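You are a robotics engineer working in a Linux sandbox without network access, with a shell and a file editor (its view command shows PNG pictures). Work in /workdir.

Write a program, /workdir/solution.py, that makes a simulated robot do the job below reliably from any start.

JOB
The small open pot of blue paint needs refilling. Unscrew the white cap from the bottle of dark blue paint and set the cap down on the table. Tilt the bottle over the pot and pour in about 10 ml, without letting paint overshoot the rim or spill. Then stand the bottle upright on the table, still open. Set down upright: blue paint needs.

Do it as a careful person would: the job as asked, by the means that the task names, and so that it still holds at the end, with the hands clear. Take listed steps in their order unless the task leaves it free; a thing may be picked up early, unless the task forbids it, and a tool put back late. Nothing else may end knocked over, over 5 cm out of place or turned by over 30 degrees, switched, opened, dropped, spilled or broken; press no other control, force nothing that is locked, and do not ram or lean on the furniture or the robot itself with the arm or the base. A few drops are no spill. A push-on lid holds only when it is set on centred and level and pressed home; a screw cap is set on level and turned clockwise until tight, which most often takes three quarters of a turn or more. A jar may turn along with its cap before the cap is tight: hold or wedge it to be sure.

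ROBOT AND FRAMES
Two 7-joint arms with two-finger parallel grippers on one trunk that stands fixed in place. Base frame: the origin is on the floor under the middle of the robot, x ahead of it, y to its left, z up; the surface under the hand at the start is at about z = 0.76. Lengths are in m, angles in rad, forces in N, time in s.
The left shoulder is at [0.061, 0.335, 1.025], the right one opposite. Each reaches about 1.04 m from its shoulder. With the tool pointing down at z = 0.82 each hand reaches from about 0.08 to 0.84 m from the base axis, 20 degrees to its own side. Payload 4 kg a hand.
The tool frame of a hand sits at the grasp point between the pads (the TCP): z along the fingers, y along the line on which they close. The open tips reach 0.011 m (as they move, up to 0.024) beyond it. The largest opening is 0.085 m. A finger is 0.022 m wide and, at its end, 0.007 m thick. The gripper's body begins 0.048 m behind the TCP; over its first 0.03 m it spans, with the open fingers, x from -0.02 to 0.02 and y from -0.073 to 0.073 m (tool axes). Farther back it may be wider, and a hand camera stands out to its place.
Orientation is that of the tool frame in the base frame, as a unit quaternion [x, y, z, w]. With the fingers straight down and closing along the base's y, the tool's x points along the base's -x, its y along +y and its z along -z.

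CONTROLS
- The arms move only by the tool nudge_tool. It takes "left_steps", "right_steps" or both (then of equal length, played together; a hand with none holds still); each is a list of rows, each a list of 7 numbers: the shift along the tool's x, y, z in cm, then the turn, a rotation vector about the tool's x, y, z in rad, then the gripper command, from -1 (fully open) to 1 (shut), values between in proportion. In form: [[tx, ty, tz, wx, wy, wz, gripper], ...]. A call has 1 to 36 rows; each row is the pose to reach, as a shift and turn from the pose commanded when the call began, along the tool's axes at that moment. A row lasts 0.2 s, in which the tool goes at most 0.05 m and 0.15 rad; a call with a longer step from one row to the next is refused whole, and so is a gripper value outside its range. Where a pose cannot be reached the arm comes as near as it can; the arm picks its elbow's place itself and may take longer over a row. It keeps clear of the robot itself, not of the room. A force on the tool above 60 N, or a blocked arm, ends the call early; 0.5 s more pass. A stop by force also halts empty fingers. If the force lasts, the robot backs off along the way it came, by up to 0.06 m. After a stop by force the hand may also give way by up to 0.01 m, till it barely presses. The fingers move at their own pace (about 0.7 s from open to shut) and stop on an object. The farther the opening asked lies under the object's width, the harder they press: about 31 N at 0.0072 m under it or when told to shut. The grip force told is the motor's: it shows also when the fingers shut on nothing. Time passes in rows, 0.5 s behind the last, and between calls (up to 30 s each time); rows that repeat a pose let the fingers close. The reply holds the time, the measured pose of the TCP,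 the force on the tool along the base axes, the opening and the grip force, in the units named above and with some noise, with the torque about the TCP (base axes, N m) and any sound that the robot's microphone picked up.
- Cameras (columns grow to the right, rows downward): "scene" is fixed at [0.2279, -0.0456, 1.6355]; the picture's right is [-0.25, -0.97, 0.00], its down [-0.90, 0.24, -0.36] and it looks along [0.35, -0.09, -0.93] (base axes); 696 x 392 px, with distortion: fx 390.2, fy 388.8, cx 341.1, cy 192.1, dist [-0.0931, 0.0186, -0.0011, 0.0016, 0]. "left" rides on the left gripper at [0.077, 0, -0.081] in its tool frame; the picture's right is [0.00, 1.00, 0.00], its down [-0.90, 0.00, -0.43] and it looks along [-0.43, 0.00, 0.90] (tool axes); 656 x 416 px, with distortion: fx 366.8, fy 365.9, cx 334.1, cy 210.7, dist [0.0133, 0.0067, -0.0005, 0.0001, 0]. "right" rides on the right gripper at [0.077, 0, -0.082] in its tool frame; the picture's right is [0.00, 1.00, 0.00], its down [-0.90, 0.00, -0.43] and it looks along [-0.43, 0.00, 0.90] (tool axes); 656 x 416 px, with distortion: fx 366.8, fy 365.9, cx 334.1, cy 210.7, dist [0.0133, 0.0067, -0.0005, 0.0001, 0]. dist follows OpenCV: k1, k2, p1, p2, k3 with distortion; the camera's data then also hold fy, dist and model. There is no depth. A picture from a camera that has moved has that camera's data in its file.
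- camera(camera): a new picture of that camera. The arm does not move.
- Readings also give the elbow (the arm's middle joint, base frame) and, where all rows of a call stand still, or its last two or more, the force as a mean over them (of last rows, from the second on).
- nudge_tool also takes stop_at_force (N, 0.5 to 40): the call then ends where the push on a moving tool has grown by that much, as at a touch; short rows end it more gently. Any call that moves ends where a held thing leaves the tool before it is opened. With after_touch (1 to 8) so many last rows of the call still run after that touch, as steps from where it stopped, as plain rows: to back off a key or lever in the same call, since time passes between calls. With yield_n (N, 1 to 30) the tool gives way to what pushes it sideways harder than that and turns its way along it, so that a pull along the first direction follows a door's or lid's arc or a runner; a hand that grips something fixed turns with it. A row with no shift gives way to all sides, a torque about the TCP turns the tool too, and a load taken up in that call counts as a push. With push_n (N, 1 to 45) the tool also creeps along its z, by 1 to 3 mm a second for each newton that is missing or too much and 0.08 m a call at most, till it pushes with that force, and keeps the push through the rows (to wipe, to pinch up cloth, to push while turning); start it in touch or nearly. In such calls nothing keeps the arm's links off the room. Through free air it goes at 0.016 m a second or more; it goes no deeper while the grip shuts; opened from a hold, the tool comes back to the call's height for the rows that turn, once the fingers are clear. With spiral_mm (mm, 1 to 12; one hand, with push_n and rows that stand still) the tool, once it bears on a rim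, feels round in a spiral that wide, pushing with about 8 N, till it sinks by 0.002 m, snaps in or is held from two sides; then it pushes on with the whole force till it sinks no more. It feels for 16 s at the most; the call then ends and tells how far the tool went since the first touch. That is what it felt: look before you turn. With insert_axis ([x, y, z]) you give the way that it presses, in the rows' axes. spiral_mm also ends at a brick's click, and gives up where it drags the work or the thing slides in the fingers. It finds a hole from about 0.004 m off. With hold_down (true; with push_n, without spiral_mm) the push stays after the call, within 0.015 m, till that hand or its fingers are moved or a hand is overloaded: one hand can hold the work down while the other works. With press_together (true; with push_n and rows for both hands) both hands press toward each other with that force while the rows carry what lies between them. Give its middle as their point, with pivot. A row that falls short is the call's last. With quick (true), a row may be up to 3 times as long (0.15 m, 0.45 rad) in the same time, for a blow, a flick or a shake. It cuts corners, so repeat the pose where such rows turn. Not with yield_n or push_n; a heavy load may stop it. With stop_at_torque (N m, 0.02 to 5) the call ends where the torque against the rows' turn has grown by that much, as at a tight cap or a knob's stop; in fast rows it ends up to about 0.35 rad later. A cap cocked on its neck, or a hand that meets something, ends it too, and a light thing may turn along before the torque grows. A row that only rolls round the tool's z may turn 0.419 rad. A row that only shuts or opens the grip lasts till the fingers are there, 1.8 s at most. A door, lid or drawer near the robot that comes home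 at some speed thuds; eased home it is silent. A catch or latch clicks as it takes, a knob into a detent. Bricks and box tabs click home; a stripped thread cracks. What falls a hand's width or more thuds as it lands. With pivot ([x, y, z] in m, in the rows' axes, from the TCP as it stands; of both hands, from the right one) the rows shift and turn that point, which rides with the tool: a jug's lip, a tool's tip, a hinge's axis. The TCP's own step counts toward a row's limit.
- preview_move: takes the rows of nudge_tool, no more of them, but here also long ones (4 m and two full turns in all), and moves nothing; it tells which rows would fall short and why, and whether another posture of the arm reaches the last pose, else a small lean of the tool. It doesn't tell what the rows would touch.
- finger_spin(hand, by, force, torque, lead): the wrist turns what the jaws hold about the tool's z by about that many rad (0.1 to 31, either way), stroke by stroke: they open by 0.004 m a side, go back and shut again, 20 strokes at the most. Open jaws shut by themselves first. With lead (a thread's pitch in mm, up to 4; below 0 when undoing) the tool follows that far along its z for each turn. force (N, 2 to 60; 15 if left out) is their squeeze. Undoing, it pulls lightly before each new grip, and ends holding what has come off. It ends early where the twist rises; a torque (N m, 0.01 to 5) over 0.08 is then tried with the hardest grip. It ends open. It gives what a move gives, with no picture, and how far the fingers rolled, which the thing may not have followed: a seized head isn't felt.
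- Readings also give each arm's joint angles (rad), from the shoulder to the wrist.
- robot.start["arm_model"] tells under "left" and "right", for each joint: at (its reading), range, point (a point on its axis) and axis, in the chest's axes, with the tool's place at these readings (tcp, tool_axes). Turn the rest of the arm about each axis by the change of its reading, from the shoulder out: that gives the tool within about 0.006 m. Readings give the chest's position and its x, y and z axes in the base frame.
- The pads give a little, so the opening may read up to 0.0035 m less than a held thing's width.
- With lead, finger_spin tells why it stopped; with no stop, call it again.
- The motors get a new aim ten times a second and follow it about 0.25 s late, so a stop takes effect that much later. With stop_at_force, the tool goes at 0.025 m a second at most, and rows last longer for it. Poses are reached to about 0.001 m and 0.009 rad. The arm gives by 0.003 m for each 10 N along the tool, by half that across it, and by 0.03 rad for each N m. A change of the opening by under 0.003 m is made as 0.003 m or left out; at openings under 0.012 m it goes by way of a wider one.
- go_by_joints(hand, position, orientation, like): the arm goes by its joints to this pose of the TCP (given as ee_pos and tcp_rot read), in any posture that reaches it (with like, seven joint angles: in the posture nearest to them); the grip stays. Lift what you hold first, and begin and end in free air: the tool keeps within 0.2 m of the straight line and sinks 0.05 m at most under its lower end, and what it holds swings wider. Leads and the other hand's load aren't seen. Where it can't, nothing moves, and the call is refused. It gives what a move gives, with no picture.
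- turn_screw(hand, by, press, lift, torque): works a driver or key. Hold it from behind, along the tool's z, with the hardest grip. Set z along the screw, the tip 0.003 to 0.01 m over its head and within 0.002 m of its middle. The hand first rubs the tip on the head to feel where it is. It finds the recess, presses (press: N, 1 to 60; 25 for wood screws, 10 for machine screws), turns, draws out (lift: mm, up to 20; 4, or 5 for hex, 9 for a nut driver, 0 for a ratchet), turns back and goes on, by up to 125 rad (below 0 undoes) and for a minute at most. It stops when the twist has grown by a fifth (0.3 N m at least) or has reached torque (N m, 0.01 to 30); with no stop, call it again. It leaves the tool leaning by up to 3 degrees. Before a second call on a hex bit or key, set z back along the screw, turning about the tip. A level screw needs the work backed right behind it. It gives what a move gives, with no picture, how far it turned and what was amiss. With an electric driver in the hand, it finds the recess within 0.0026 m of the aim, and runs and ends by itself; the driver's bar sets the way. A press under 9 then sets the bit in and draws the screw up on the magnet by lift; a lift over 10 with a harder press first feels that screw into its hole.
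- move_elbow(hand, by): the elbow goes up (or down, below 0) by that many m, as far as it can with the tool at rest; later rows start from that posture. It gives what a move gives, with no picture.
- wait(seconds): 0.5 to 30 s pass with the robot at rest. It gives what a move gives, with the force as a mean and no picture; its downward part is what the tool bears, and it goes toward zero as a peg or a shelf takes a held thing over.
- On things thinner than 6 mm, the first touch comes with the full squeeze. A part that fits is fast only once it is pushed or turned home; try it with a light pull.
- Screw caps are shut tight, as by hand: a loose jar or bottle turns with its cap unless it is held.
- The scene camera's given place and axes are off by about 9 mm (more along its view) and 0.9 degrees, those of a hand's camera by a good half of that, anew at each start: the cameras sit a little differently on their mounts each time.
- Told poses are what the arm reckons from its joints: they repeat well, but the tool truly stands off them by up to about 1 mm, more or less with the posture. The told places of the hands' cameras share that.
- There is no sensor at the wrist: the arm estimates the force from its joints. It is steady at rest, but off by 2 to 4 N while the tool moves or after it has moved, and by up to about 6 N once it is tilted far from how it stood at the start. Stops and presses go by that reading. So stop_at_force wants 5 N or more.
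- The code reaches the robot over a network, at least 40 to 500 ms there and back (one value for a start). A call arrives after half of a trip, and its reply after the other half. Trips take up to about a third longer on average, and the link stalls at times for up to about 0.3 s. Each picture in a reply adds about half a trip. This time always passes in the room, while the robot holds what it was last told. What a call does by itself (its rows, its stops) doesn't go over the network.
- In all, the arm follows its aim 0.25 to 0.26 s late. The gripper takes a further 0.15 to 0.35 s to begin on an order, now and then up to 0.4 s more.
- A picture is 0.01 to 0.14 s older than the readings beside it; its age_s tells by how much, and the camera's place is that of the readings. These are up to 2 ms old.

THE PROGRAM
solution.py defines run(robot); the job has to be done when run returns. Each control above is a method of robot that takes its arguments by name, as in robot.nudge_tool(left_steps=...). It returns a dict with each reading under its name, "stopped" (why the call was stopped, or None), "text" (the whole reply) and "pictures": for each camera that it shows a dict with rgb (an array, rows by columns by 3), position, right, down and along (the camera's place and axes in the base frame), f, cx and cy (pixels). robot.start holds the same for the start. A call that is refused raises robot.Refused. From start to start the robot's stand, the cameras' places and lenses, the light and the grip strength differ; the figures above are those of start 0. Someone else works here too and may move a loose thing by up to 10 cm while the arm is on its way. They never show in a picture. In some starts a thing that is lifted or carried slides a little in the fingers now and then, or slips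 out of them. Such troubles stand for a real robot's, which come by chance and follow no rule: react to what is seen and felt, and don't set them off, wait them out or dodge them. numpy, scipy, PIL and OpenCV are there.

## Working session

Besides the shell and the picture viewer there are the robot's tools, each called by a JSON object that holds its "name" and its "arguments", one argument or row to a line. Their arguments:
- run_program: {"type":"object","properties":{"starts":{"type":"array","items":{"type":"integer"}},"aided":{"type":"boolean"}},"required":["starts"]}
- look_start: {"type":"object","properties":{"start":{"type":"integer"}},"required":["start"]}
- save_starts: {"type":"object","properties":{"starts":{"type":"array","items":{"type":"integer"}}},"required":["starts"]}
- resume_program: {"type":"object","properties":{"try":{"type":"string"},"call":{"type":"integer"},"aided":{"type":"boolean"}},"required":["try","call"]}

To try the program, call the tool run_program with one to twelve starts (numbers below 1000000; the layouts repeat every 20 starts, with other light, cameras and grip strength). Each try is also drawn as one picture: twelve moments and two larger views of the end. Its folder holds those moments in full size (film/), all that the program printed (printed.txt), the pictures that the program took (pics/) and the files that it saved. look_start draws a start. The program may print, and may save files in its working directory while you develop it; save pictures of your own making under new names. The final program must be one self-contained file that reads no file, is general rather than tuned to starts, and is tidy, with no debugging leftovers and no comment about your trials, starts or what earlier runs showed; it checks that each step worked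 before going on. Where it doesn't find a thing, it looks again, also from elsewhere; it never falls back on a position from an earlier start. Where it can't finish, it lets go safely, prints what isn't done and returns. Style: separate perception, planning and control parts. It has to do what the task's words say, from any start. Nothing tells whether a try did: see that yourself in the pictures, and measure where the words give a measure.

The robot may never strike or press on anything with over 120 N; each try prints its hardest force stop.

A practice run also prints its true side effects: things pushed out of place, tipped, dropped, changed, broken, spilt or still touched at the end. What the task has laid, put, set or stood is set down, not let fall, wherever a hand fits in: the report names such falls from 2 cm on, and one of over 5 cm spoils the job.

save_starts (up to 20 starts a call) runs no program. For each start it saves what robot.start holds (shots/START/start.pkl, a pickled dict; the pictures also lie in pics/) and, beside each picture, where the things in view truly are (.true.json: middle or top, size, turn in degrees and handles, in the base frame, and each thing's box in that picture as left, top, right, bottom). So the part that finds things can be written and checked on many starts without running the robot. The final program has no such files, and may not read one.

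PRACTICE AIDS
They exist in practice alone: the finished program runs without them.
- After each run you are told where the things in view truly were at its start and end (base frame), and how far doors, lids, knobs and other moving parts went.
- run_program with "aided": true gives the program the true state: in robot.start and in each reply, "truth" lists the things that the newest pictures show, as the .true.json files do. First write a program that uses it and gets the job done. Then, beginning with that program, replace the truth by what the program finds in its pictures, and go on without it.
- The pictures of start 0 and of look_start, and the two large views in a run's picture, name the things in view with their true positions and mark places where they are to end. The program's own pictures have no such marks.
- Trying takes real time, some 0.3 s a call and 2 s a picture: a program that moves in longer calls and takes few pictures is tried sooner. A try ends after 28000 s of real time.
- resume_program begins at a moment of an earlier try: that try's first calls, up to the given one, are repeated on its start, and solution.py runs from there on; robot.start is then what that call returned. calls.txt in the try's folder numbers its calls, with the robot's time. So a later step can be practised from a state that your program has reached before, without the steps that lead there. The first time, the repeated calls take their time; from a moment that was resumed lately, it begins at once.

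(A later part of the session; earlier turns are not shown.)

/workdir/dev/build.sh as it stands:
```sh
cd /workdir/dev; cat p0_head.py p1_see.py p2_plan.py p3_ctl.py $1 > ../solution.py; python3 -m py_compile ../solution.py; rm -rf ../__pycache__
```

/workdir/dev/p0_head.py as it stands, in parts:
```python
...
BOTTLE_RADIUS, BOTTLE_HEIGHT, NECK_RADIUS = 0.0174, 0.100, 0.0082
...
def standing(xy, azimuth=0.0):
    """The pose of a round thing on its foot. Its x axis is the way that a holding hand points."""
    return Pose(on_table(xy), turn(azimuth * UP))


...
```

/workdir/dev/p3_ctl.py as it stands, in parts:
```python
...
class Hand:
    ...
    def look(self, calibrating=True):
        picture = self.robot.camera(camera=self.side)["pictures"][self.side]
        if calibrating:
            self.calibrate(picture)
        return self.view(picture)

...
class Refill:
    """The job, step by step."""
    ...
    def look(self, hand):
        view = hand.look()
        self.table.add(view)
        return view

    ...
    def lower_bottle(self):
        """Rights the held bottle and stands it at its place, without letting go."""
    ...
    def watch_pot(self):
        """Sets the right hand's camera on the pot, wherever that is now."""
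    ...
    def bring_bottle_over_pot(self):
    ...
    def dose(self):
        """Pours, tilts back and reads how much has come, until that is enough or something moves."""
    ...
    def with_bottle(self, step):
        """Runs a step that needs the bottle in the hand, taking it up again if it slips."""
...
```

{"name": "run_program", "arguments": {
  "starts": [1,12,16],
  "aided": true
}}

```text
start 1: the program ran to its end; ended at 226 s after 320 calls; force stops 0; side effects: none; picture: runs/024_start1/film.png
truly, at the start (base frame, m): blue paint bottle middle [0.59, 0.05, 0.81], turned -90.0 degrees; blue paint pot middle [0.59, -0.1, 0.774], turned -90.0 degrees; craft table top [0.82, -0.1, 0.76], turned -90.0 degrees; paint bottle cap middle [0.59, 0.05, 0.856], turned -90.0 degrees; small mixing cup middle [0.745, 0.245, 0.78], turned -90.0 degrees; bare oval cement stone middle [0.75, 0.36, 0.769], turned -102.0 degrees; left table drawer middle [0.619, 0.28, 0.659], slid to 0.0 (shut 0.0, open 0.32); wooden stirring stick middle [0.803, 0.32, 0.761], turned -94.0 degrees
truly, at the end (base frame, m): blue paint bottle middle [0.591, 0.051, 0.81], turned -90.0 degrees; blue paint pot middle [0.59, -0.1, 0.774], turned -90.0 degrees; craft table top [0.82, -0.1, 0.76], turned -90.0 degrees; paint bottle cap middle [0.516, -0.055, 0.767], turned -90.0 degrees; small mixing cup middle [0.745, 0.245, 0.78], turned -90.0 degrees; turntable plate middle [0.78, -0.37, 0.788], turned to -0.0 degrees (shut 0.0, open 360.0); slate blue oval stone middle [0.828, -0.12, 0.77], turned -87.0 degrees; painting turntable middle [0.78, -0.37, 0.77], turned -90.0 degrees; pink pot lid middle [0.85, 0.235, 0.784], turned -90.0 degrees; wooden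 stirring stick middle [0.803, 0.32, 0.761], turned -94.0 degrees; cotton swab middle [0.841, -0.285, 0.762], turned -100.0 degrees; pink paint pot middle [0.85, 0.235, 0.773], turned -90.0 degrees; paper towel middle [0.838, -0.088, 0.76], its own corners [[0.707, 0.061, 0.76], [0.689, -0.219, 0.76], [0.969, -0.237, 0.76], [0.987, 0.043, 0.76]], 100% lying open; cotton swab middle [0.863, -0.285, 0.762], turned -93.0 degrees; paint bottle cap middle [0.915, 0.125, 0.856], turned -78.0 degrees; teal paint pot middle [0.865, 0.31, 0.773], turned -90.0 degrees
truly, parts that move: left table drawer slides from 0 (shut) to 320 (open) mm: 0 at the start, 0 to 0 on the way, 0 at the end; turntable plate turns from 0 (shut) to 360 (open) degrees: -0 at the start, -0 to -0 on the way, -0 at the end
!! inject (22, 0.014, 'first')
!! dose 0.26
!! dose 10.15
Done: 10.1 ml poured.

start 12: the program ran to its end; ended at 178 s after 138 calls; force stops 0; side effects: none; picture: runs/024_start12/film.png
truly, at the start (base frame, m): blue paint bottle middle [0.59, 0.05, 0.81], turned -90.0 degrees; blue paint pot middle [0.59, -0.1, 0.774], turned -90.0 degrees; craft table top [0.82, -0.1, 0.76], turned -90.0 degrees; paint bottle cap middle [0.59, 0.05, 0.856], turned -90.0 degrees
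truly, at the end (base frame, m): blue paint bottle middle [0.59, 0.051, 0.81], turned -90.0 degrees; blue paint pot middle [0.59, -0.1, 0.774], turned -90.0 degrees; craft table top [0.82, -0.1, 0.76], turned -90.0 degrees; small mixing cup middle [0.745, 0.245, 0.78], turned -90.0 degrees; paint bottle cap middle [0.486, -0.025, 0.767], turned -90.0 degrees; slate blue oval stone middle [0.828, -0.12, 0.77], turned -87.0 degrees; turntable plate middle [0.78, -0.37, 0.788], turned to -0.0 degrees (shut 0.0, open 360.0); painting turntable middle [0.78, -0.37, 0.77], turned -90.0 degrees; pink pot lid middle [0.85, 0.235, 0.784], turned -90.0 degrees; wooden stirring stick middle [0.803, 0.32, 0.761], turned -94.0 degrees; pink paint pot middle [0.85, 0.235, 0.773], turned -90.0 degrees; cotton swab middle [0.841, -0.285, 0.762], turned -100.0 degrees; paper towel middle [0.838, -0.088, 0.76], its own corners [[0.707, 0.06, 0.76], [0.689, -0.219, 0.76], [0.969, -0.237, 0.76], [0.987, 0.043, 0.76]], 100% lying open; cotton swab middle [0.863, -0.285, 0.762], turned -93.0 degrees; cotton swab middle [0.885, -0.285, 0.762], turned -86.0 degrees; white paint bottle middle [0.915, 0.125, 0.81], turned -78.0 degrees
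truly, parts that move: left table drawer slides from 0 (shut) to 320 (open) mm: 0 at the start, 0 to 0 on the way, 0 at the end; turntable plate turns from 0 (shut) to 360 (open) degrees: -0 at the start, -0 to -0 on the way, -0 at the end
!! inject (22, 0.014, 'last')
!! dose 9.90
Done: 9.9 ml poured.

start 16: the program ran to its end; ended at 151 s after 216 calls; force stops 0; side effects: none; picture: runs/024_start16/film.png
truly, at the start (base frame, m): blue paint bottle middle [0.54, 0.05, 0.81], turned -90.0 degrees; blue paint pot middle [0.54, -0.1, 0.774], turned -90.0 degrees; craft table top [0.77, -0.1, 0.76], turned -90.0 degrees; paint bottle cap middle [0.54, 0.05, 0.856], turned -90.0 degrees; slate blue oval stone middle [0.778, -0.12, 0.77], turned -87.0 degrees; turntable plate middle [0.73, -0.37, 0.788], turned to -0.0 degrees (shut 0.0, open 360.0); painting turntable middle [0.73, -0.37, 0.77], turned -90.0 degrees; paper towel middle [0.788, -0.088, 0.76], its own corners [[0.657, 0.06, 0.76], [0.639, -0.219, 0.76], [0.919, -0.237, 0.76], [0.937, 0.043, 0.76]], 100% lying open; cotton swab middle [0.791, -0.285, 0.762], turned -100.0 degrees; cotton swab middle [0.813, -0.285, 0.762], turned -93.0 degrees; paint palette middle [0.818, -0.028, 0.767], turned -96.0 degrees; pink and white dotting tool middle [0.853, -0.156, 0.766], turned 4.0 degrees; cotton swab middle [0.835, -0.285, 0.762], turned -86.0 degrees; small mixing cup middle [0.695, 0.245, 0.78], turned -90.0 degrees
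truly, at the end (base frame, m): blue paint bottle middle [0.541, 0.049, 0.81], turned -90.0 degrees; blue paint pot middle [0.54, -0.1, 0.774], turned -90.0 degrees; craft table top [0.77, -0.1, 0.76], turned -90.0 degrees; paint bottle cap middle [0.451, -0.045, 0.767], turned -90.0 degrees; small mixing cup middle [0.695, 0.245, 0.78], turned -90.0 degrees; turntable plate middle [0.73, -0.37, 0.788], turned to -0.0 degrees (shut 0.0, open 360.0); slate blue oval stone middle [0.778, -0.12, 0.77], turned -87.0 degrees; painting turntable middle [0.73, -0.37, 0.77], turned -90.0 degrees; pink pot lid middle [0.8, 0.235, 0.784], turned -90.0 degrees; wooden stirring stick middle [0.753, 0.32, 0.761], turned -94.0 degrees; pink paint pot middle [0.8, 0.235, 0.773], turned -90.0 degrees; cotton swab middle [0.791, -0.285, 0.762], turned -100.0 degrees; paper towel middle [0.788, -0.088, 0.76], its own corners [[0.657, 0.06, 0.76], [0.639, -0.219, 0.76], [0.919, -0.237, 0.76], [0.937, 0.043, 0.76]], 100% lying open; paint bottle cap middle [0.865, 0.125, 0.856], turned -78.0 degrees; cotton swab middle [0.813, -0.285, 0.762], turned -93.0 degrees; white paint bottle middle [0.865, 0.125, 0.81], turned -78.0 degrees
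truly, parts that move: turntable plate turns from 0 (shut) to 360 (open) degrees: -0 at the start, -0 to -0 on the way, -0 at the end
!! inject (30, 0.01, 'first')
!! dose 9.76
Done: 9.8 ml poured.
```

```bash
cd /workdir/runs; for s in 1 12 16; do echo $s; sed -n '/INJECT end/,/release_bottle/p' 024_start$s/log.txt | grep "measure_grip" | sed -n '1,2p;$p'; done
```

```text
1
    measure_grip [-58.3  -0.2  11.9] z[ 98.   0. -17.]
    measure_grip [-58.1   0.1  11.9] z[ 98.   0. -18.]
    measure_grip [-57.7  -0.8  11.4] z[ 98.   0. -17.]
12
    measure_grip [-58.6  -1.   11.3] z[ 99.   0. -17.]
    measure_grip [-60.   -1.   10.6] z[ 99.   0. -15.]
    measure_grip [-60.   -1.   10.6] z[ 99.   0. -15.]
16
    measure_grip [-54.6  -0.4  10.5] z[ 99.   0. -16.]
    measure_grip [-53.5  -0.1  11.3] z[ 99.   0. -16.]
    measure_grip [-55.   -0.2  10.3] z[ 99.   0. -16.]
```

```bash
cd /workdir/runs; ls -d 01[2-7]*; grep -l "grips_b" ../dev/*.py; for d in 01[2-7]*; do echo "$d $(wc -l < $d/calls.txt) $(head -2 $d/calls.txt | tr '\n' ' ')"; grep -n "TRUE blue paint bottle" $d/log.txt 2>/dev/null | awk '$NF>=14 && $NF<=24' | head -5; done
```

```text
012_start8
013_start20
014_start20
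015_start20
016_start20
017_start20
../dev/t20.py
012_start8 186 1 0.5 s camera 2 1.4 s preview_move 
013_start20 71 1 0.2 s camera 2 0.8 s preview_move 
014_start20 50 1 0.2 s camera 2 0.8 s preview_move 
015_start20 99 1 0.2 s camera 2 0.8 s preview_move 
016_start20 380 1 0.2 s camera 2 0.8 s preview_move 
017_start20 290 1 0.2 s camera 2 0.8 s preview_move 
```

```bash
cd /workdir/runs; ls 016_start20 017_start20 | grep -v "^c[0-9]" | head -20; head -c 1500 016_start20/printed.txt; echo; echo ....; head -c 1200 017_start20/printed.txt; sed -n 1,60p ../dev/inhand.py
```

```text
016_start20:
calls.txt
film
film.png
grips.pkl
pics
printed.txt
solution.py

017_start20:
calls.txt
film
film.png
pics
printed.txt
solution.py
grip (10, 0.045, 0):  [-4. -0.  3.] swing -3 turn -90.0 w 34.0 | [-3.  0.  2.] swing -3 turn -90.0 w 34.0 |
grip (10, 0.045, 0):  [ 1. -0.  0.] swing -0 turn -95.0 w 33.7 | [-0. -0.  1.] swing -0 turn -96.0 w 33.7 |
grip (10, 0.045, 0):  [-9.  1.  4.] swing -6 turn -99.0 w 33.7 | [-8.  0.  5.] swing -6 turn -101.0 w 33.7 |
grip (10, 0.045, 0):  [-0. -0. -1.] swing -0 turn -99.0 w 33.7 | [-0.  0. -1.] swing -0 turn -101.0 w 33.7 |
grip (10, 0.045, 0):  [ 0. -1. -0.] swing -0 turn -100.0 w 33.3 | [ 1.  0. -0.] swing -0 turn -102.0 w 33.3 |
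grip (10, 0.045, 0):  [-13.   0.   4.] swing -9 turn -105.0 w 32.6 | [-13.   0.   4.] swing -9 turn -107.0 w 32.6 |
grip (10, 0.045, 0):  [-0.  0. -0.] swing -0 turn -106.0 w 32.6 | [-0. -0. -0.] swing -0 turn -110.0 w 32.6 |
grip (10, 0.045, 0):  [1. 0. 0.] swing -1 turn -106.0 w 32.6 | [ 0.  0. -0.] swing -0 turn -110.0 w 32.6 |
grip (10, 0.045, 0):  [0. 0. 1.] swing 0 turn -106.0 w 32.6 | [1. 0. 1.] swing 0 turn -110.0 w 32.6 |
grip (10, 0.045, 0):  [-17.  -1.   3.] swing -17 turn -105.0 w 32.6 | [-16.  -1.   3.] swing -17 turn -106.0 w 32.6 |
grip (10, 0.045, 0):  [ 0.  0. -0.] swing -0 turn -106.0 w 32.6 | [1. 0. 0.] swing -0 turn -110.0 w 32.6 |
grip (10, 0.045, 0):  [1. 0. 1.] swing -0 turn -107.0 w 32.6 | [0. 1. 0.] swing -0 turn -110.0 w 32.6 |
grip (10, 0.045, 0):  [-0.  0. -0.] swing 0 turn -106.0 w 32.6 | [1. 0. 0.] swing -0 turn -110.0 w 32.6 |
grip (10, 0.045, 0):  [1. 0. 1.] swing -0 turn -106.0 w 32.6 | [1. 1. 1.] swing 0 turn
....
[ 1.  0. 19.] tilt 0 w 22.4 | [ 1.  0. 18.] tilt 0 w 22.4 | [-0. -0. 18.] tilt 0 w 22.4 | 
[ 1.  0. 19.] tilt 0 w 22.4 | [ 0. -0. 19.] tilt 0 w 22.4 | [ 0.  0. 19.] tilt 0 w 22.4 | 
[-0.  0. 19.] tilt 0 w 22.4 | [-0. -0. 18.] tilt 0 w 22.4 | [-0.  0. 19.] tilt 0 w 22.4 | 
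[-1.  1. 19.] tilt 0 w 22.4 | [-0.  0. 19.] tilt 0 w 22.4 | [-0.  0. 18.] tilt 0 w 22.4 | 
[-1.  0. 19.] tilt 0 w 22.4 | [-0.  0. 19.] tilt 0 w 22.4 | [-0.  0. 19.] tilt 0 w 22.4 | 
[-1.  0. 19.] tilt 0 w 22.4 | [-1.  0. 19.] tilt 0 w 22.4 | [-0.  0. 19.] tilt 0 w 22.4 | 
[ 1. -0. 20.] tilt 0 w 22.4 | [ 1.  0. 19.] tilt 0 w 22.4 | [ 0.  0. 19.] tilt 0 w 22.4 | 
[-1.  0. 19.] tilt 1 w 22.4 | [-1.  1. 19.] tilt 1 w 22.4 | [-1. -0. 19.] tilt 1 w 22.4 | 
[-0. -0. 18.] tilt 0 w 22.4 | [-0. -0. 19.] tilt 0 w 22.4 | [ 0.  1. 18.] tilt 0 w 22.4 | 
[-1.  1. 18.] tilt 1 w 22.4 | [-1.  0. 15.] tilt 1 w 22.1 | [-1.  0. 16.] tilt 1 w 22.1 | 
[-1.  1. 19.] tilt 0 w 22.1 | [-1. -0. 19.] tilt 0 w 22.1 | [-2.  1. 18.] tilt 0 w 22.1 | 
[ 0.  1. 19.] tilt 0 w 22.1 | [-1. -0. 19.] tilt 0 w 22.1 | [-0.  0. 19.] tilt 0 w 22.1 | 
[ 1. -0. 19.] tilt 0 w 22.1 | [ 0.  0. 20.] tilt 0 w 22.1 | [ 1.  0. 19.] tilt 0 w 22.1 | 
[-0.  0. 19.] til# true bottle centre in the left tool frame, and cap in the right one, along a run
import sys,glob
exec(open('/workdir/dev/ev.py').read())
for d in sys.argv[1:]:
    print('==',d); last=None
    for f in sorted(glob.glob('/workdir/runs/'+d+'/c*.pkl')):
        pic,rd=pickle.load(open(f,'rb'))
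        if rd['left_width']>0.05: continue
        t=tool(rd,'left')
        for b in rd.get('truth',[]):
            if b['name']=='blue paint bottle':
                c=1000*t.local(b['centre']); up=t.axes@(np.array([np.cos(.1745),0,-np.sin(.1745)]))
                e=b.get('tilt',0)-np.degrees(np.arccos(up[2]))
                if last is None or abs(c-last[0]).max()>1.6 or abs(e-last[1])>2: print(f[-8:-4],c,'tilt',b.get('tilt'),'err %.1f'%e,'yaw',b['yaw'],'w',rd['left_width']); last=c,e
```

```bash
cd /workdir/runs; cat -n 016_start20/printed.txt | cut -c1-75 | tail -14; sed -n '/^def run/,$p' 016_start20/solution.py | tail -42; awk '$4=="camera"{printf "%s ", $1}' 016_start20/calls.txt
```

```text
    11	grip (10, 0.045, 0):  [ 0.  0. -0.] swing -0 turn -106.0 w 32.6 | [1
    12	grip (10, 0.045, 0):  [1. 0. 1.] swing -0 turn -107.0 w 32.6 | [0. 1
    13	grip (10, 0.045, 0):  [-0.  0. -0.] swing 0 turn -106.0 w 32.6 | [1.
    14	grip (10, 0.045, 0):  [1. 0. 1.] swing -0 turn -106.0 w 32.6 | [1. 1
    15	grip (10, 0.045, 0):  [-3. -0. -3.] swing -3 turn -106.0 w 32.6 | [-
    16	grip (10, 0.045, 0):  [0. 1. 0.] swing -1 turn -106.0 w 32.6 | [-0. 
    17	grip (10, 0.045, 0):  [-18.   0.   3.] swing -15 turn -104.0 w 32.6 
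    18	grip (10, 0.045, 0):  [0. 0. 0.] swing -0 turn -106.0 w 32.6 | [ 0. 
    19	grip (10, 0.045, 0):  [ 1. -0.  0.] swing -0 turn -106.0 w 32.6 | [ 
    20	grip (10, 0.045, 0):  [-0.  1. -0.] swing -0 turn -107.0 w 32.6 | [-
    21	grip (10, 0.045, 0):  [ 0.  1. -0.] swing -0 turn -107.0 w 32.6 | [-
    22	grip (10, 0.045, 0):  [-0. -0. -0.] swing -0 turn -106.0 w 32.6 | [0
    23	grip (10, 0.045, 0):  [-12.   0.   1.] swing -18 turn -105.0 w 32.6 
    24	grip (10, 0.045, 0):  [-1.  0. -1.] swing -2 turn -105.0 w 32.6 | [-
        print(f"Done: {job.poured:.1f} ml poured.")

import pickle
def run(robot):
    job = Refill(robot)
    L = job.left
    job.right.opening = FULL_OPENING; job.right.travel(from_above((0.42, -0.3), 0.25), 0.2)
    L.opening = 0; L.set_opening(FULL_OPENING)
    L.go(L.aim.shifted([0, 0.06, 0.03]))
    for _ in range(3): v = L.look()
    out = []
    def shot():
        rep = robot.camera(camera='left')
        t = [t for t in rep['truth'] if t['name'] == 'blue paint bottle'][0]
        return rep['pictures']['left'], t
    N = (10, .045, 0)
    for pitch, h, deep in [(10, .07, 0), (22, .045, -.005), (35, .05, 0), (30, .064, -.01), (0, .062, 0), (-3, .072, -.008), (25, .038, 0), (14, .05, .007), (45, .058, -0.004), (20, .075, 0.003)] + [N] * 24:
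        _, t = shot()
        if t['tilt'] > 5: print('fell', t); break
        st = standing(t['centre'][:2], -np.pi / 2)
        tool = st.carry(Pose(np.array([deep, 0, h]), hand_axes(0.0, np.radians(pitch))))
        back = tool.shifted([0, 0.05, 0.0])
        L.go(raised(back, 0.06), back, tool, stride=0.02); L.set_opening(0)
        g = L.pose.inverse().carry(st); g0 = g; line = 'grip %s: ' % ((pitch, h, deep),)
        if (pitch, h, deep) != N:
            pic, t = shot(); out.append((pic, tuple(L.pose), tuple(L.pose.inverse().carry(standing(t['centre'][:2], -np.pi / 2))), np.median(L.mount_errors, axis=0), t))
            L.set_opening(FULL_OPENING); L.move(L.aim.shifted([0, 0.05, 0.01]), stride=0.02); continue
        for lean in (0.35, 0.7):
            L.move(st.shifted(0.06 * UP).carry(Pose(np.zeros(3), turn([0, lean, 0]))).carry(g0.inverse()), stride=0.015)
            pic, t = shot()
            b = L.pose.carry(g0); a = np.arctan2(b.axes[:, 2] @ st.axes[:, 0], b.axes[2, 2])
            sw = np.radians(t['tilt']) - a
            ax = turn(sw * st.axes[:, 1]) @ b.axes
            g = L.pose.inverse().carry(Pose(np.array(t['centre']) - 0.05 * ax[:, 2], ax))
            out.append((pic, tuple(L.pose), tuple(g), np.median(L.mount_errors, axis=0), t))
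            line += ' %s swing %.0f turn %s w %.1f |' % (np.round(1000 * (g.place(0.05 * UP) - g0.place(0.05 * UP))), np.degrees(sw), t.get('yaw'), 1000 * L.width)
        print(line)
        pickle.dump(out, open('grips.pkl', 'wb'))
        if L.width < 0.02:
            L.set_opening(FULL_OPENING); L.move(L.aim.shifted([0, 0.08, 0.03])); continue
        rest = resting_tool_pose(standing((0.49, 0), -np.pi / 2), g)
        L.move(rest.shifted(0.03 * UP), stride=0.02); L.move(rest.shifted(0.01 * UP), stride=0.01); job.attempt(lambda: L.feel_down(rest.at[2])); L.set_opening(FULL_OPENING); L.move(L.aim.shifted([0, 0.05, 0.01]), stride=0.02)
1 4 6 8 10 13 18 21 30 31 32 33 36 39 42 45 48 51 54 57 60 63 66 69 72 75 78 81 84 87 90 93 97 99 105 109 111 117 121 123 129 133 135 141 145 147 153 157 159 165 169 171 177 181 183 189 193 195 201 205 207 213 217 219 225 229 231 237 241 243 249 253 255 261 265 267 273 277 279 285 289 291 297 301 303 309 313 315 321 325 327 333 337 339 345 349 351 357 361 363 369 373 375 
```

```bash
cd /workdir/runs; grep measure_mount 022_start20/log.txt | head -4; sed -n '10p;23p' 016_start20/printed.txt; cd ../dev; cat > resume1.py <<'EOF'


def work(s):
    s.pot, s.home = np.array([0.49, -0.15]), np.array([0.49, 0.0])
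    s.bottle = standing(s.home, -np.pi / 2); s.capped, s.cap_down, s.stands = False, True, False
    s.left.opening, s.left.held_radius = 0, BOTTLE_RADIUS
    s.left.mount_errors = [_ME]
    s.look(s.right); s.look(s.left)
    s.watch_pot(); s.bring_bottle_over_pot(); s.dose(); s.lower_bottle()
    s.with_bottle(s.pour); s.with_bottle(s.leave_bottle)
Refill.work = work
EOF
echo "_ME = np.array([$(grep measure_mount ../runs/022_start20/log.txt | head -1 | grep -o '\[.*\]' | tr -d '[]' | xargs | tr ' ' ',')]) / 1000" >> resume1.py; tail -1 resume1.py; sh build.sh "devwrap.py resume1.py"
```

```text
    measure_mount_error [-0.7  1.1 -2.7]
    measure_mount_error [ 0.7 -4.6  7.4]
    measure_mount_error [-0.7  1.1 -2.7]
    measure_mount_error [-0.5  1.  -2.4]
grip (10, 0.045, 0):  [-17.  -1.   3.] swing -17 turn -105.0 w 32.6 | [-16.  -1.   3.] swing -17 turn -106.0 w 32.6 |
grip (10, 0.045, 0):  [-12.   0.   1.] swing -18 turn -105.0 w 32.6 | [-13.   0.  -0.] swing -22 turn -105.0 w 32.6 |
_ME = np.array([-0.7,1.1,-2.7]) / 1000
```

{"name": "resume_program", "arguments": {
  "try": "016_start20",
  "call": 363,
  "aided": true
}}

```text
start 20: the program ran to its end; ended at 563 s after 96 calls; force stops 0; side effects: none; picture: runs/025_start20/film.png
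truly, at the start (base frame, m): blue paint bottle middle [0.49, 0.0, 0.81], turned -90.0 degrees; blue paint pot middle [0.49, -0.15, 0.774], turned -90.0 degrees; craft table top [0.72, -0.15, 0.76], turned -90.0 degrees; paint bottle cap middle [0.49, 0.0, 0.856], turned -90.0 degrees; small mixing cup middle [0.645, 0.195, 0.78], turned -90.0 degrees; turntable plate middle [0.68, -0.42, 0.788], turned to -0.0 degrees (shut 0.0, open 360.0); painting turntable middle [0.68, -0.42, 0.77], turned -90.0 degrees; bare oval cement stone middle [0.65, 0.31, 0.769], turned -102.0 degrees; pink pot lid middle [0.75, 0.185, 0.784], turned -90.0 degrees; paint bottle cap middle [0.815, 0.075, 0.856], turned -78.0 degrees; pink paint pot middle [0.75, 0.185, 0.773], turned -90.0 degrees; cotton swab middle [0.741, -0.335, 0.762], turned -100.0 degrees; wooden stirring stick middle [0.703, 0.27, 0.761], turned -94.0 degrees; slate blue oval stone middle [0.728, -0.17, 0.77], turned -87.0 degrees; cotton swab middle [0.763, -0.335, 0.762], turned -93.0 degrees; white paint bottle middle [0.815, 0.075, 0.81], turned -78.0 degrees
truly, at the end (base frame, m): blue paint bottle middle [0.489, 0.0, 0.81], turned -45.0 degrees; blue paint pot middle [0.49, -0.15, 0.774], turned -90.0 degrees; craft table top [0.72, -0.15, 0.76], turned -90.0 degrees; paint bottle cap middle [0.396, -0.09, 0.767], turned -90.0 degrees; small mixing cup middle [0.645, 0.195, 0.78], turned -90.0 degrees; turntable plate middle [0.68, -0.42, 0.788], turned to -0.0 degrees (shut 0.0, open 360.0); slate blue oval stone middle [0.728, -0.17, 0.77], turned -87.0 degrees; painting turntable middle [0.68, -0.42, 0.77], turned -90.0 degrees; cotton swab middle [0.741, -0.335, 0.762], turned -100.0 degrees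; paper towel middle [0.738, -0.138, 0.76], its own corners [[0.607, 0.01, 0.76], [0.589, -0.269, 0.76], [0.869, -0.287, 0.76], [0.887, -0.007, 0.76]], 100% lying open; paint palette middle [0.768, -0.078, 0.767], turned -96.0 degrees; cotton swab middle [0.763, -0.335, 0.762], turned -93.0 degrees; pink pot lid middle [0.75, 0.185, 0.784], turned -90.0 degrees; pink paint pot middle [0.75, 0.185, 0.773], turned -90.0 degrees; bare oval cement stone middle [0.65, 0.31, 0.769], turned -102.0 degrees; pink and white dotting tool middle [0.803, -0.206, 0.766], turned 4.0 degrees
truly, parts that move: turntable plate turns from 0 (shut) to 360 (open) degrees: -0 at the start, -0 to -0 on the way, -0 at the end
!! dose 0.34
!! dose 0.75
Not done: 0.8 ml are poured, not 10; the left hand can't get where it has to go
```

```bash
cd /workdir/runs; ls; ls 025_start20; cat 025_start20/log.txt | head -150
```

```text
002_start0
003_start0
004_start0
005_start0
006_start0
007_start1
008_start2
008_start3
008_start4
008_start5
008_start6
008_start7
009_start10
009_start11
009_start12
009_start13
009_start14
009_start15
009_start16
009_start17
009_start18
009_start19
009_start8
009_start9
010_start18
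010_start20
010_start21
010_start22
010_start23
010_start9
011_start0
011_start1
011_start2
011_start3
011_start4
011_start5
011_start6
011_start7
011_start8
011_start9
012_start8
013_start20
014_start20
015_start20
016_start20
017_start20
018_start0
018_start10
018_start11
018_start3
018_start4
018_start8
019_start10
019_start12
019_start13
019_start14
019_start15
019_start16
019_start17
020_start10
020_start13
020_start17
020_start18
020_start19
020_start6
021_start24
021_start25
021_start26
021_start27
021_start28
021_start29
021_start30
021_start31
021_start32
021_start33
021_start34
021_start35
022_start20
022_start5
023_start16
023_start2
023_start7
023_start9
024_start1
024_start12
024_start16
025_start20
c001.pkl
c002.pkl
c005.pkl
c006.pkl
c011.pkl
c012.pkl
c013.pkl
c015.pkl
c016.pkl
c021.pkl
c022.pkl
c023.pkl
c025.pkl
c028.pkl
c032.pkl
c033.pkl
c039.pkl
c041.pkl
c043.pkl
c045.pkl
c049.pkl
c050.pkl
c055.pkl
c056.pkl
c057.pkl
c059.pkl
c060.pkl
c061.pkl
c062.pkl
c063.pkl
c064.pkl
c065.pkl
c066.pkl
c067.pkl
c068.pkl
c069.pkl
c070.pkl
c071.pkl
c072.pkl
c073.pkl
c074.pkl
c079.pkl
c080.pkl
c081.pkl
c083.pkl
c086.pkl
c090.pkl
c091.pkl
calls.txt
film
film.png
log.txt
pics
printed.txt
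solution.py
      TRUE blue paint bottle (0.492, -0.03, 0.854) 37
      TRUE blue paint pot (0.49, -0.15, 0.774) 0
      TRUE paint bottle cap (0.396, -0.09, 0.767) 0
#1 cam right
    measure_mount_error [ 0.5 -4.1  7.5]
#2 cam left
      TRUE blue paint bottle (0.491, -0.03, 0.854) 37
== watch_pot
#3 preview every row is in reach
#4 nudge_ right n=17 t=482.9 [ 490.4 -243.2  811.2] w=85.3 F [-2.2, -1.5, -0.1] q -0.89 1.18 -0.84 1.78 -0.23 0.76 2.08  
#5 cam right
    measure_mount_error [ 1.2 -4.1  7.4]
#6 cam right
    measure_mount_error [ 1.5 -4.4  7.2]
    find_pot ([ 490.1 -149.6], 0.0133, 1.0000)
#7 preview every row is in reach
#8 nudge_ left n=13 t=486.5 [ 525.6 -117.9  830.8] w=33.3 F [-2.6, 1.0, -0.5] q 0.23 1.00 -0.56 1.29 -0.15 0.77 1.86  
      TRUE blue paint bottle (0.53, -0.119, 0.812) 47
== dose
#9 wait left n=0 t=487.6 [ 525.9 -117.6  831.5] w=33.3 F [-2.7, 0.9, -0.7] q 0.23 1.00 -0.56 1.30 -0.15 0.77 1.86  
      TRUE blue paint bottle (0.531, -0.119, 0.812) 47
#10 wait left n=0 t=488.6 [ 525.9 -117.6  831.4] w=33.3 F [-2.7, 0.8, -0.6] q 0.23 1.00 -0.56 1.30 -0.15 0.77 1.86  
#11 cam right
#12 cam right
#13 cam right
#14 wait left n=0 t=490.1 [ 525.9 -117.6  831.4] w=33.3 F [-2.7, 0.9, -0.7] q 0.23 1.00 -0.56 1.30 -0.15 0.77 1.86  
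== let_paint_run
#15 cam right
    GAUGE tilt 50.0 poured -0.00 est -0.00 flow 0.00 T 0.17
#16 cam left
    measure_grip [-60.5  -0.5  25.5] z[ 98.   0. -21.]
#17 nudge_ left n=1 t=491.7 [ 517.6 -119.7  852.4] w=33.3 F [-0.9, -0.2, -1.4] q 0.26 0.94 -0.54 1.31 -0.14 0.78 1.81  
      TRUE blue paint bottle (0.523, -0.12, 0.833) 49
#18 wait left n=0 t=495.3 [ 517.6 -119.8  852.4] w=33.3 F [-0.8, -0.2, -1.6] q 0.26 0.94 -0.54 1.31 -0.14 0.78 1.81  
      TRUE blue paint bottle (0.523, -0.12, 0.834) 49
#19 wait left n=0 t=496.4 [ 517.6 -119.8  852.4] w=33.3 F [-0.7, -0.2, -1.4] q 0.26 0.94 -0.54 1.31 -0.14 0.78 1.81  
#20 wait left n=0 t=497.4 [ 517.6 -119.8  852.4] w=33.3 F [-0.9, -0.2, -1.5] q 0.26 0.94 -0.54 1.31 -0.14 0.78 1.81  
      TRUE blue paint bottle (0.523, -0.12, 0.833) 49
#21 cam right
#22 cam right
#23 cam right
      TRUE blue paint bottle (0.523, -0.12, 0.834) 49
#24 wait left n=0 t=498.9 [ 517.6 -119.8  852.4] w=33.3 F [-0.7, -0.2, -1.4] q 0.26 0.94 -0.54 1.31 -0.14 0.78 1.81  
#25 cam left
      TRUE blue paint bottle (0.523, -0.12, 0.833) 49
    measure_grip [-60.3  -0.4  25.6] z[ 98.   0. -21.]
!! dose 0.34
== lower_bottle
#26 preview every row is in reach
      TRUE blue paint bottle (0.523, -0.12, 0.834) 49
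#27 nudge_ left n=13 t=502.7 [495.5  10.5 854.7] w=33.3 F [-2.2, -2.4, -3.0] q -0.28 1.41 -0.83 1.23 -0.42 1.27 2.15  
      TRUE blue paint bottle (0.489, 0.0, 0.84) 1
#28 cam left
      TRUE blue paint bottle (0.489, -0.001, 0.84) 1
    measure_grip [-59.8  -0.8  25.1] z[ 98.   0. -22.]
#29 nudge_ left n=4 t=504.7 [495.5  10.5 836.1] w=33.3 F [-1.4, -1.6, -0.7] q -0.27 1.44 -0.82 1.22 -0.41 1.27 2.17  
      TRUE blue paint bottle (0.489, -0.001, 0.821) 1
#30 nudge_ left n=17 t=507.8 [495.6  10.7 825.4] w=33.3 F [-1.4, -1.2, -1.7] q -0.27 1.46 -0.81 1.21 -0.40 1.26 2.18 stopped in row 13 (left hand): the force on the tool changed by as much as was asked; the commanded pose now l 
      TRUE blue paint bottle (0.489, 0.0, 0.81) 1
#31 wait left n=0 t=508.9 [495.6  10.8 825.4] w=33.3 F [-1.4, -1.2, -1.8] q -0.27 1.46 -0.81 1.21 -0.40 1.26 2.18  
#32 cam left
    measure_grip [-59.8  -0.6  25.4] z[ 97.   0. -23.]
#33 cam left
    measure_grip [-59.8  -0.6  25.3] z[ 97.   0. -23.]
== release_bottle
#34 nudge_ left n=1 t=511.6 [495.6  10.8 825.4] w=85.3 F [-1.3, -1.0, -2.2] q -0.27 1.46 -0.81 1.21 -0.40 1.26 2.18  
      TRUE blue paint bottle (0.489, -0.001, 0.81) 0
#35 nudge_ left n=10 t=514.2 [554.1 112.3 950. ] w=85.3 F [-2.7, -1.7, -4.2] q -0.37 1.31 -0.84 0.98 -0.41 1.62 2.00  
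#36 nudge_ left n=1 t=515.0 [554.2 112.3 950.1] w=85.3 F [-2.7, -1.6, -4.2] q -0.37 1.31 -0.84 0.98 -0.41 1.62 2.00  
== take_bottle
#37 preview every row is in reach
#38 nudge_ left n=3 t=516.2 [555.3 113.  954.7] w=85.3 F [-1.9, -2.1, -3.3] q -0.37 1.33 -0.85 0.97 -0.43 1.64 2.00  
#39 cam left
    measure_mount_error [-0.5  1.5 -2.2]
    wears_cap False
    fit_bottle ([488.5  -1.5 760. ] z[  0.   0. 100.], 0.9871)
#40 nudge_ left n=7 t=518.5 [548.  102.7 834. ] w=85.3 F [-1.1, -1.8, -1.6] q -0.34 1.52 -0.80 0.93 -0.35 1.58 2.14  
#41 cam left
    measure_mount_error [-0.2  0.9 -2.1]
    wears_cap False
    fit_bottle ([489.7  -0.  760. ] z[  0.   0. 100.], 0.9356)
#42 nudge_ left n=4 t=520.2 [514.2  43.8 814.3] w=85.3 F [-0.9, -0.5, -1.4] q -0.30 1.52 -0.81 1.09 -0.37 1.39 2.18  
#43 cam left
    wears_cap False
    fit_bottle ([489.4  -0.8 760. ] z[  0.   0. 100.], 0.9785)
#44 nudge_ left n=3 t=521.7 [489.4  -0.8 804.3] w=85.3 F [-0.8, -0.8, -2.6] q -0.26 1.53 -0.83 1.19 -0.39 1.25 2.20  
#45 cam left
    wears_cap False
    fit_bottle ([489.1  -0.8 760. ] z[  0.   0. 100.], 0.9112)
#46 nudge_ left n=1 t=523.5 [489.1  -0.9 804.5] w=32.6 F [-0.9, -0.9, -2.8] q -0.25 1.52 -0.81 1.19 -0.41 1.26 2.22  
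== watch_pot
#47 preview every row is in reach
#48 nudge_ right n=7 t=525.5 [ 489.9 -243.1  810.9] w=85.3 F [-0.5, -1.2, -0.3] q -0.90 1.19 -0.85 1.78 -0.21 0.76 2.07  
#49 cam right
#50 cam right
    find_pot ([ 489.9 -149.7], 0.0138, 1.0000)
#51 preview every row is in reach
#52 nudge_ left n=14 t=529.2 [ 525.9 -118.1  831.6] w=32.6 F [-2.7, 0.2, -0.8] q 0.23 1.00 -0.56 1.29 -0.15 0.78 1.87  
      TRUE blue paint bottle (0.532, -0.11, 0.829) 37
== dose
#53 wait left n=0 t=530.3 [ 525.8 -117.7  831.5] w=32.6 F [-2.4, 0.2, -0.9] q 0.23 1.00 -0.56 1.29 -0.15 0.78 1.87  
#54 wait left n=0 t=531.4 [ 525.8 -117.8  831.6] w=32.6 F [-2.4, 0.2, -1.0] q 0.23 1.00 -0.56 1.29 -0.15 0.78 1.87  
#55 cam right
#56 cam right
#57 cam right
#58 wait left n=0 t=532.8 [ 525.8 -117.8  831.6] w=32.6 F [-2.4, 0.2, -1.0] q 0.23 1.00 -0.56 1.29 -0.15 0.78 1.87  
== let_paint_run
#59 cam right
    GAUGE tilt 50.0 poured 0.33 est 0.33 flow 0.00 T 0.10
#60 cam right
    GAUGE tilt 50.0 poured 0.38 est 0.38 flow 0.49 T 0.10
#61 cam right
    GAUGE tilt 50.0 poured 0.32 est 0.33 flow 0.00 T 0.10
#62 cam right
    GAUGE tilt 50.0 poured 0.35 est 0.34 flow 0.01 T 0.10
#63 cam right
    GAUGE tilt 50.0 poured 0.38 est 0.37 flow 0.10 T 0.10
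#64 cam right
    GAUGE tilt 50.0 poured 0.38 est 0.38 flow 0.12 T 0.10
#65 cam right
    GAUGE tilt 50.0 poured 0.34 est 0.35 flow 0.03 T 0.10
#66 cam right
    GAUGE tilt 50.0 poured 0.39 est 0.39 flow 0.04 T 0.10
#67 cam right
    GAUGE tilt 50.0 poured 0.34 est 0.39 flow 0.02 T 0.10
#68 cam right
    GAUGE tilt 50.0 poured 0.34 est 0.35 flow 0.01 T 0.10
#69 cam right
    GAUGE tilt 50.0 poured 0.33 est 0.34 flow 0.00 T 0.10
#70 cam right
    GAUGE tilt 50.0 poured 0.35 est 0.34 flow 0.00 T 0.10
#71 cam right
    GAUGE tilt 50.0 poured 0.33 est 0.34 flow 0.00 T 0.10
#72 cam right
    GAUGE tilt 50.0 poured 0.35 est 0.34 flow 0.00 T 0.10
#73 cam right
    GAUGE tilt 50.0 poured 0.35 est 0.35 flow 0.00 T 0.10
#74 cam left
    measure_grip [-54.    0.   16.6] z[ 91.   0. -41.]
#75 nudge_ left n=3 t=536.8 [ 517.  -127.8  833.3] w=32.6 F [-1.1, -0.4, 0.1] q 0.46 0.88 -0.35 1.34 -0.04 0.71 1.61  
      TRUE blue paint bottle (0.523, -0.12, 0.834) 50
#76 wait left n=0 t=540.4 [ 517.1 -127.9  833.4] w=32.6 F [-1.3, -0.1, -0.4] q 0.46 0.88 -0.35 1.34 -0.04 0.71 1.62  
#77 wait left n=0 t=541.5 [ 517.1 -127.9  833.4] w=32.6 F [-1.3, -0.1, -0.4] q 0.46 0.88 -0.35 1.34 -0.04 0.71 1.62  
#78 wait left n=0 t=542.5 [ 517.1 -127.9  833.4] w=32.6 F [-1.2, -0.1, -0.4] q 0.46 0.88 -0.35 1.34 -0.04 0.71 1.62  
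#79 cam right
#80 cam right
#81 cam right
#82 wait left n=0 t=544.0 [ 517.1 -127.9  833.4] w=32.6 F [-1.3, -0.1, -0.4] q 0.46 0.88 -0.35 1.34 -0.04 0.71 1.62  
#83 cam left
    measure_grip [-53.2  -0.1  16.8] z[ 91.   0. -42.]
```

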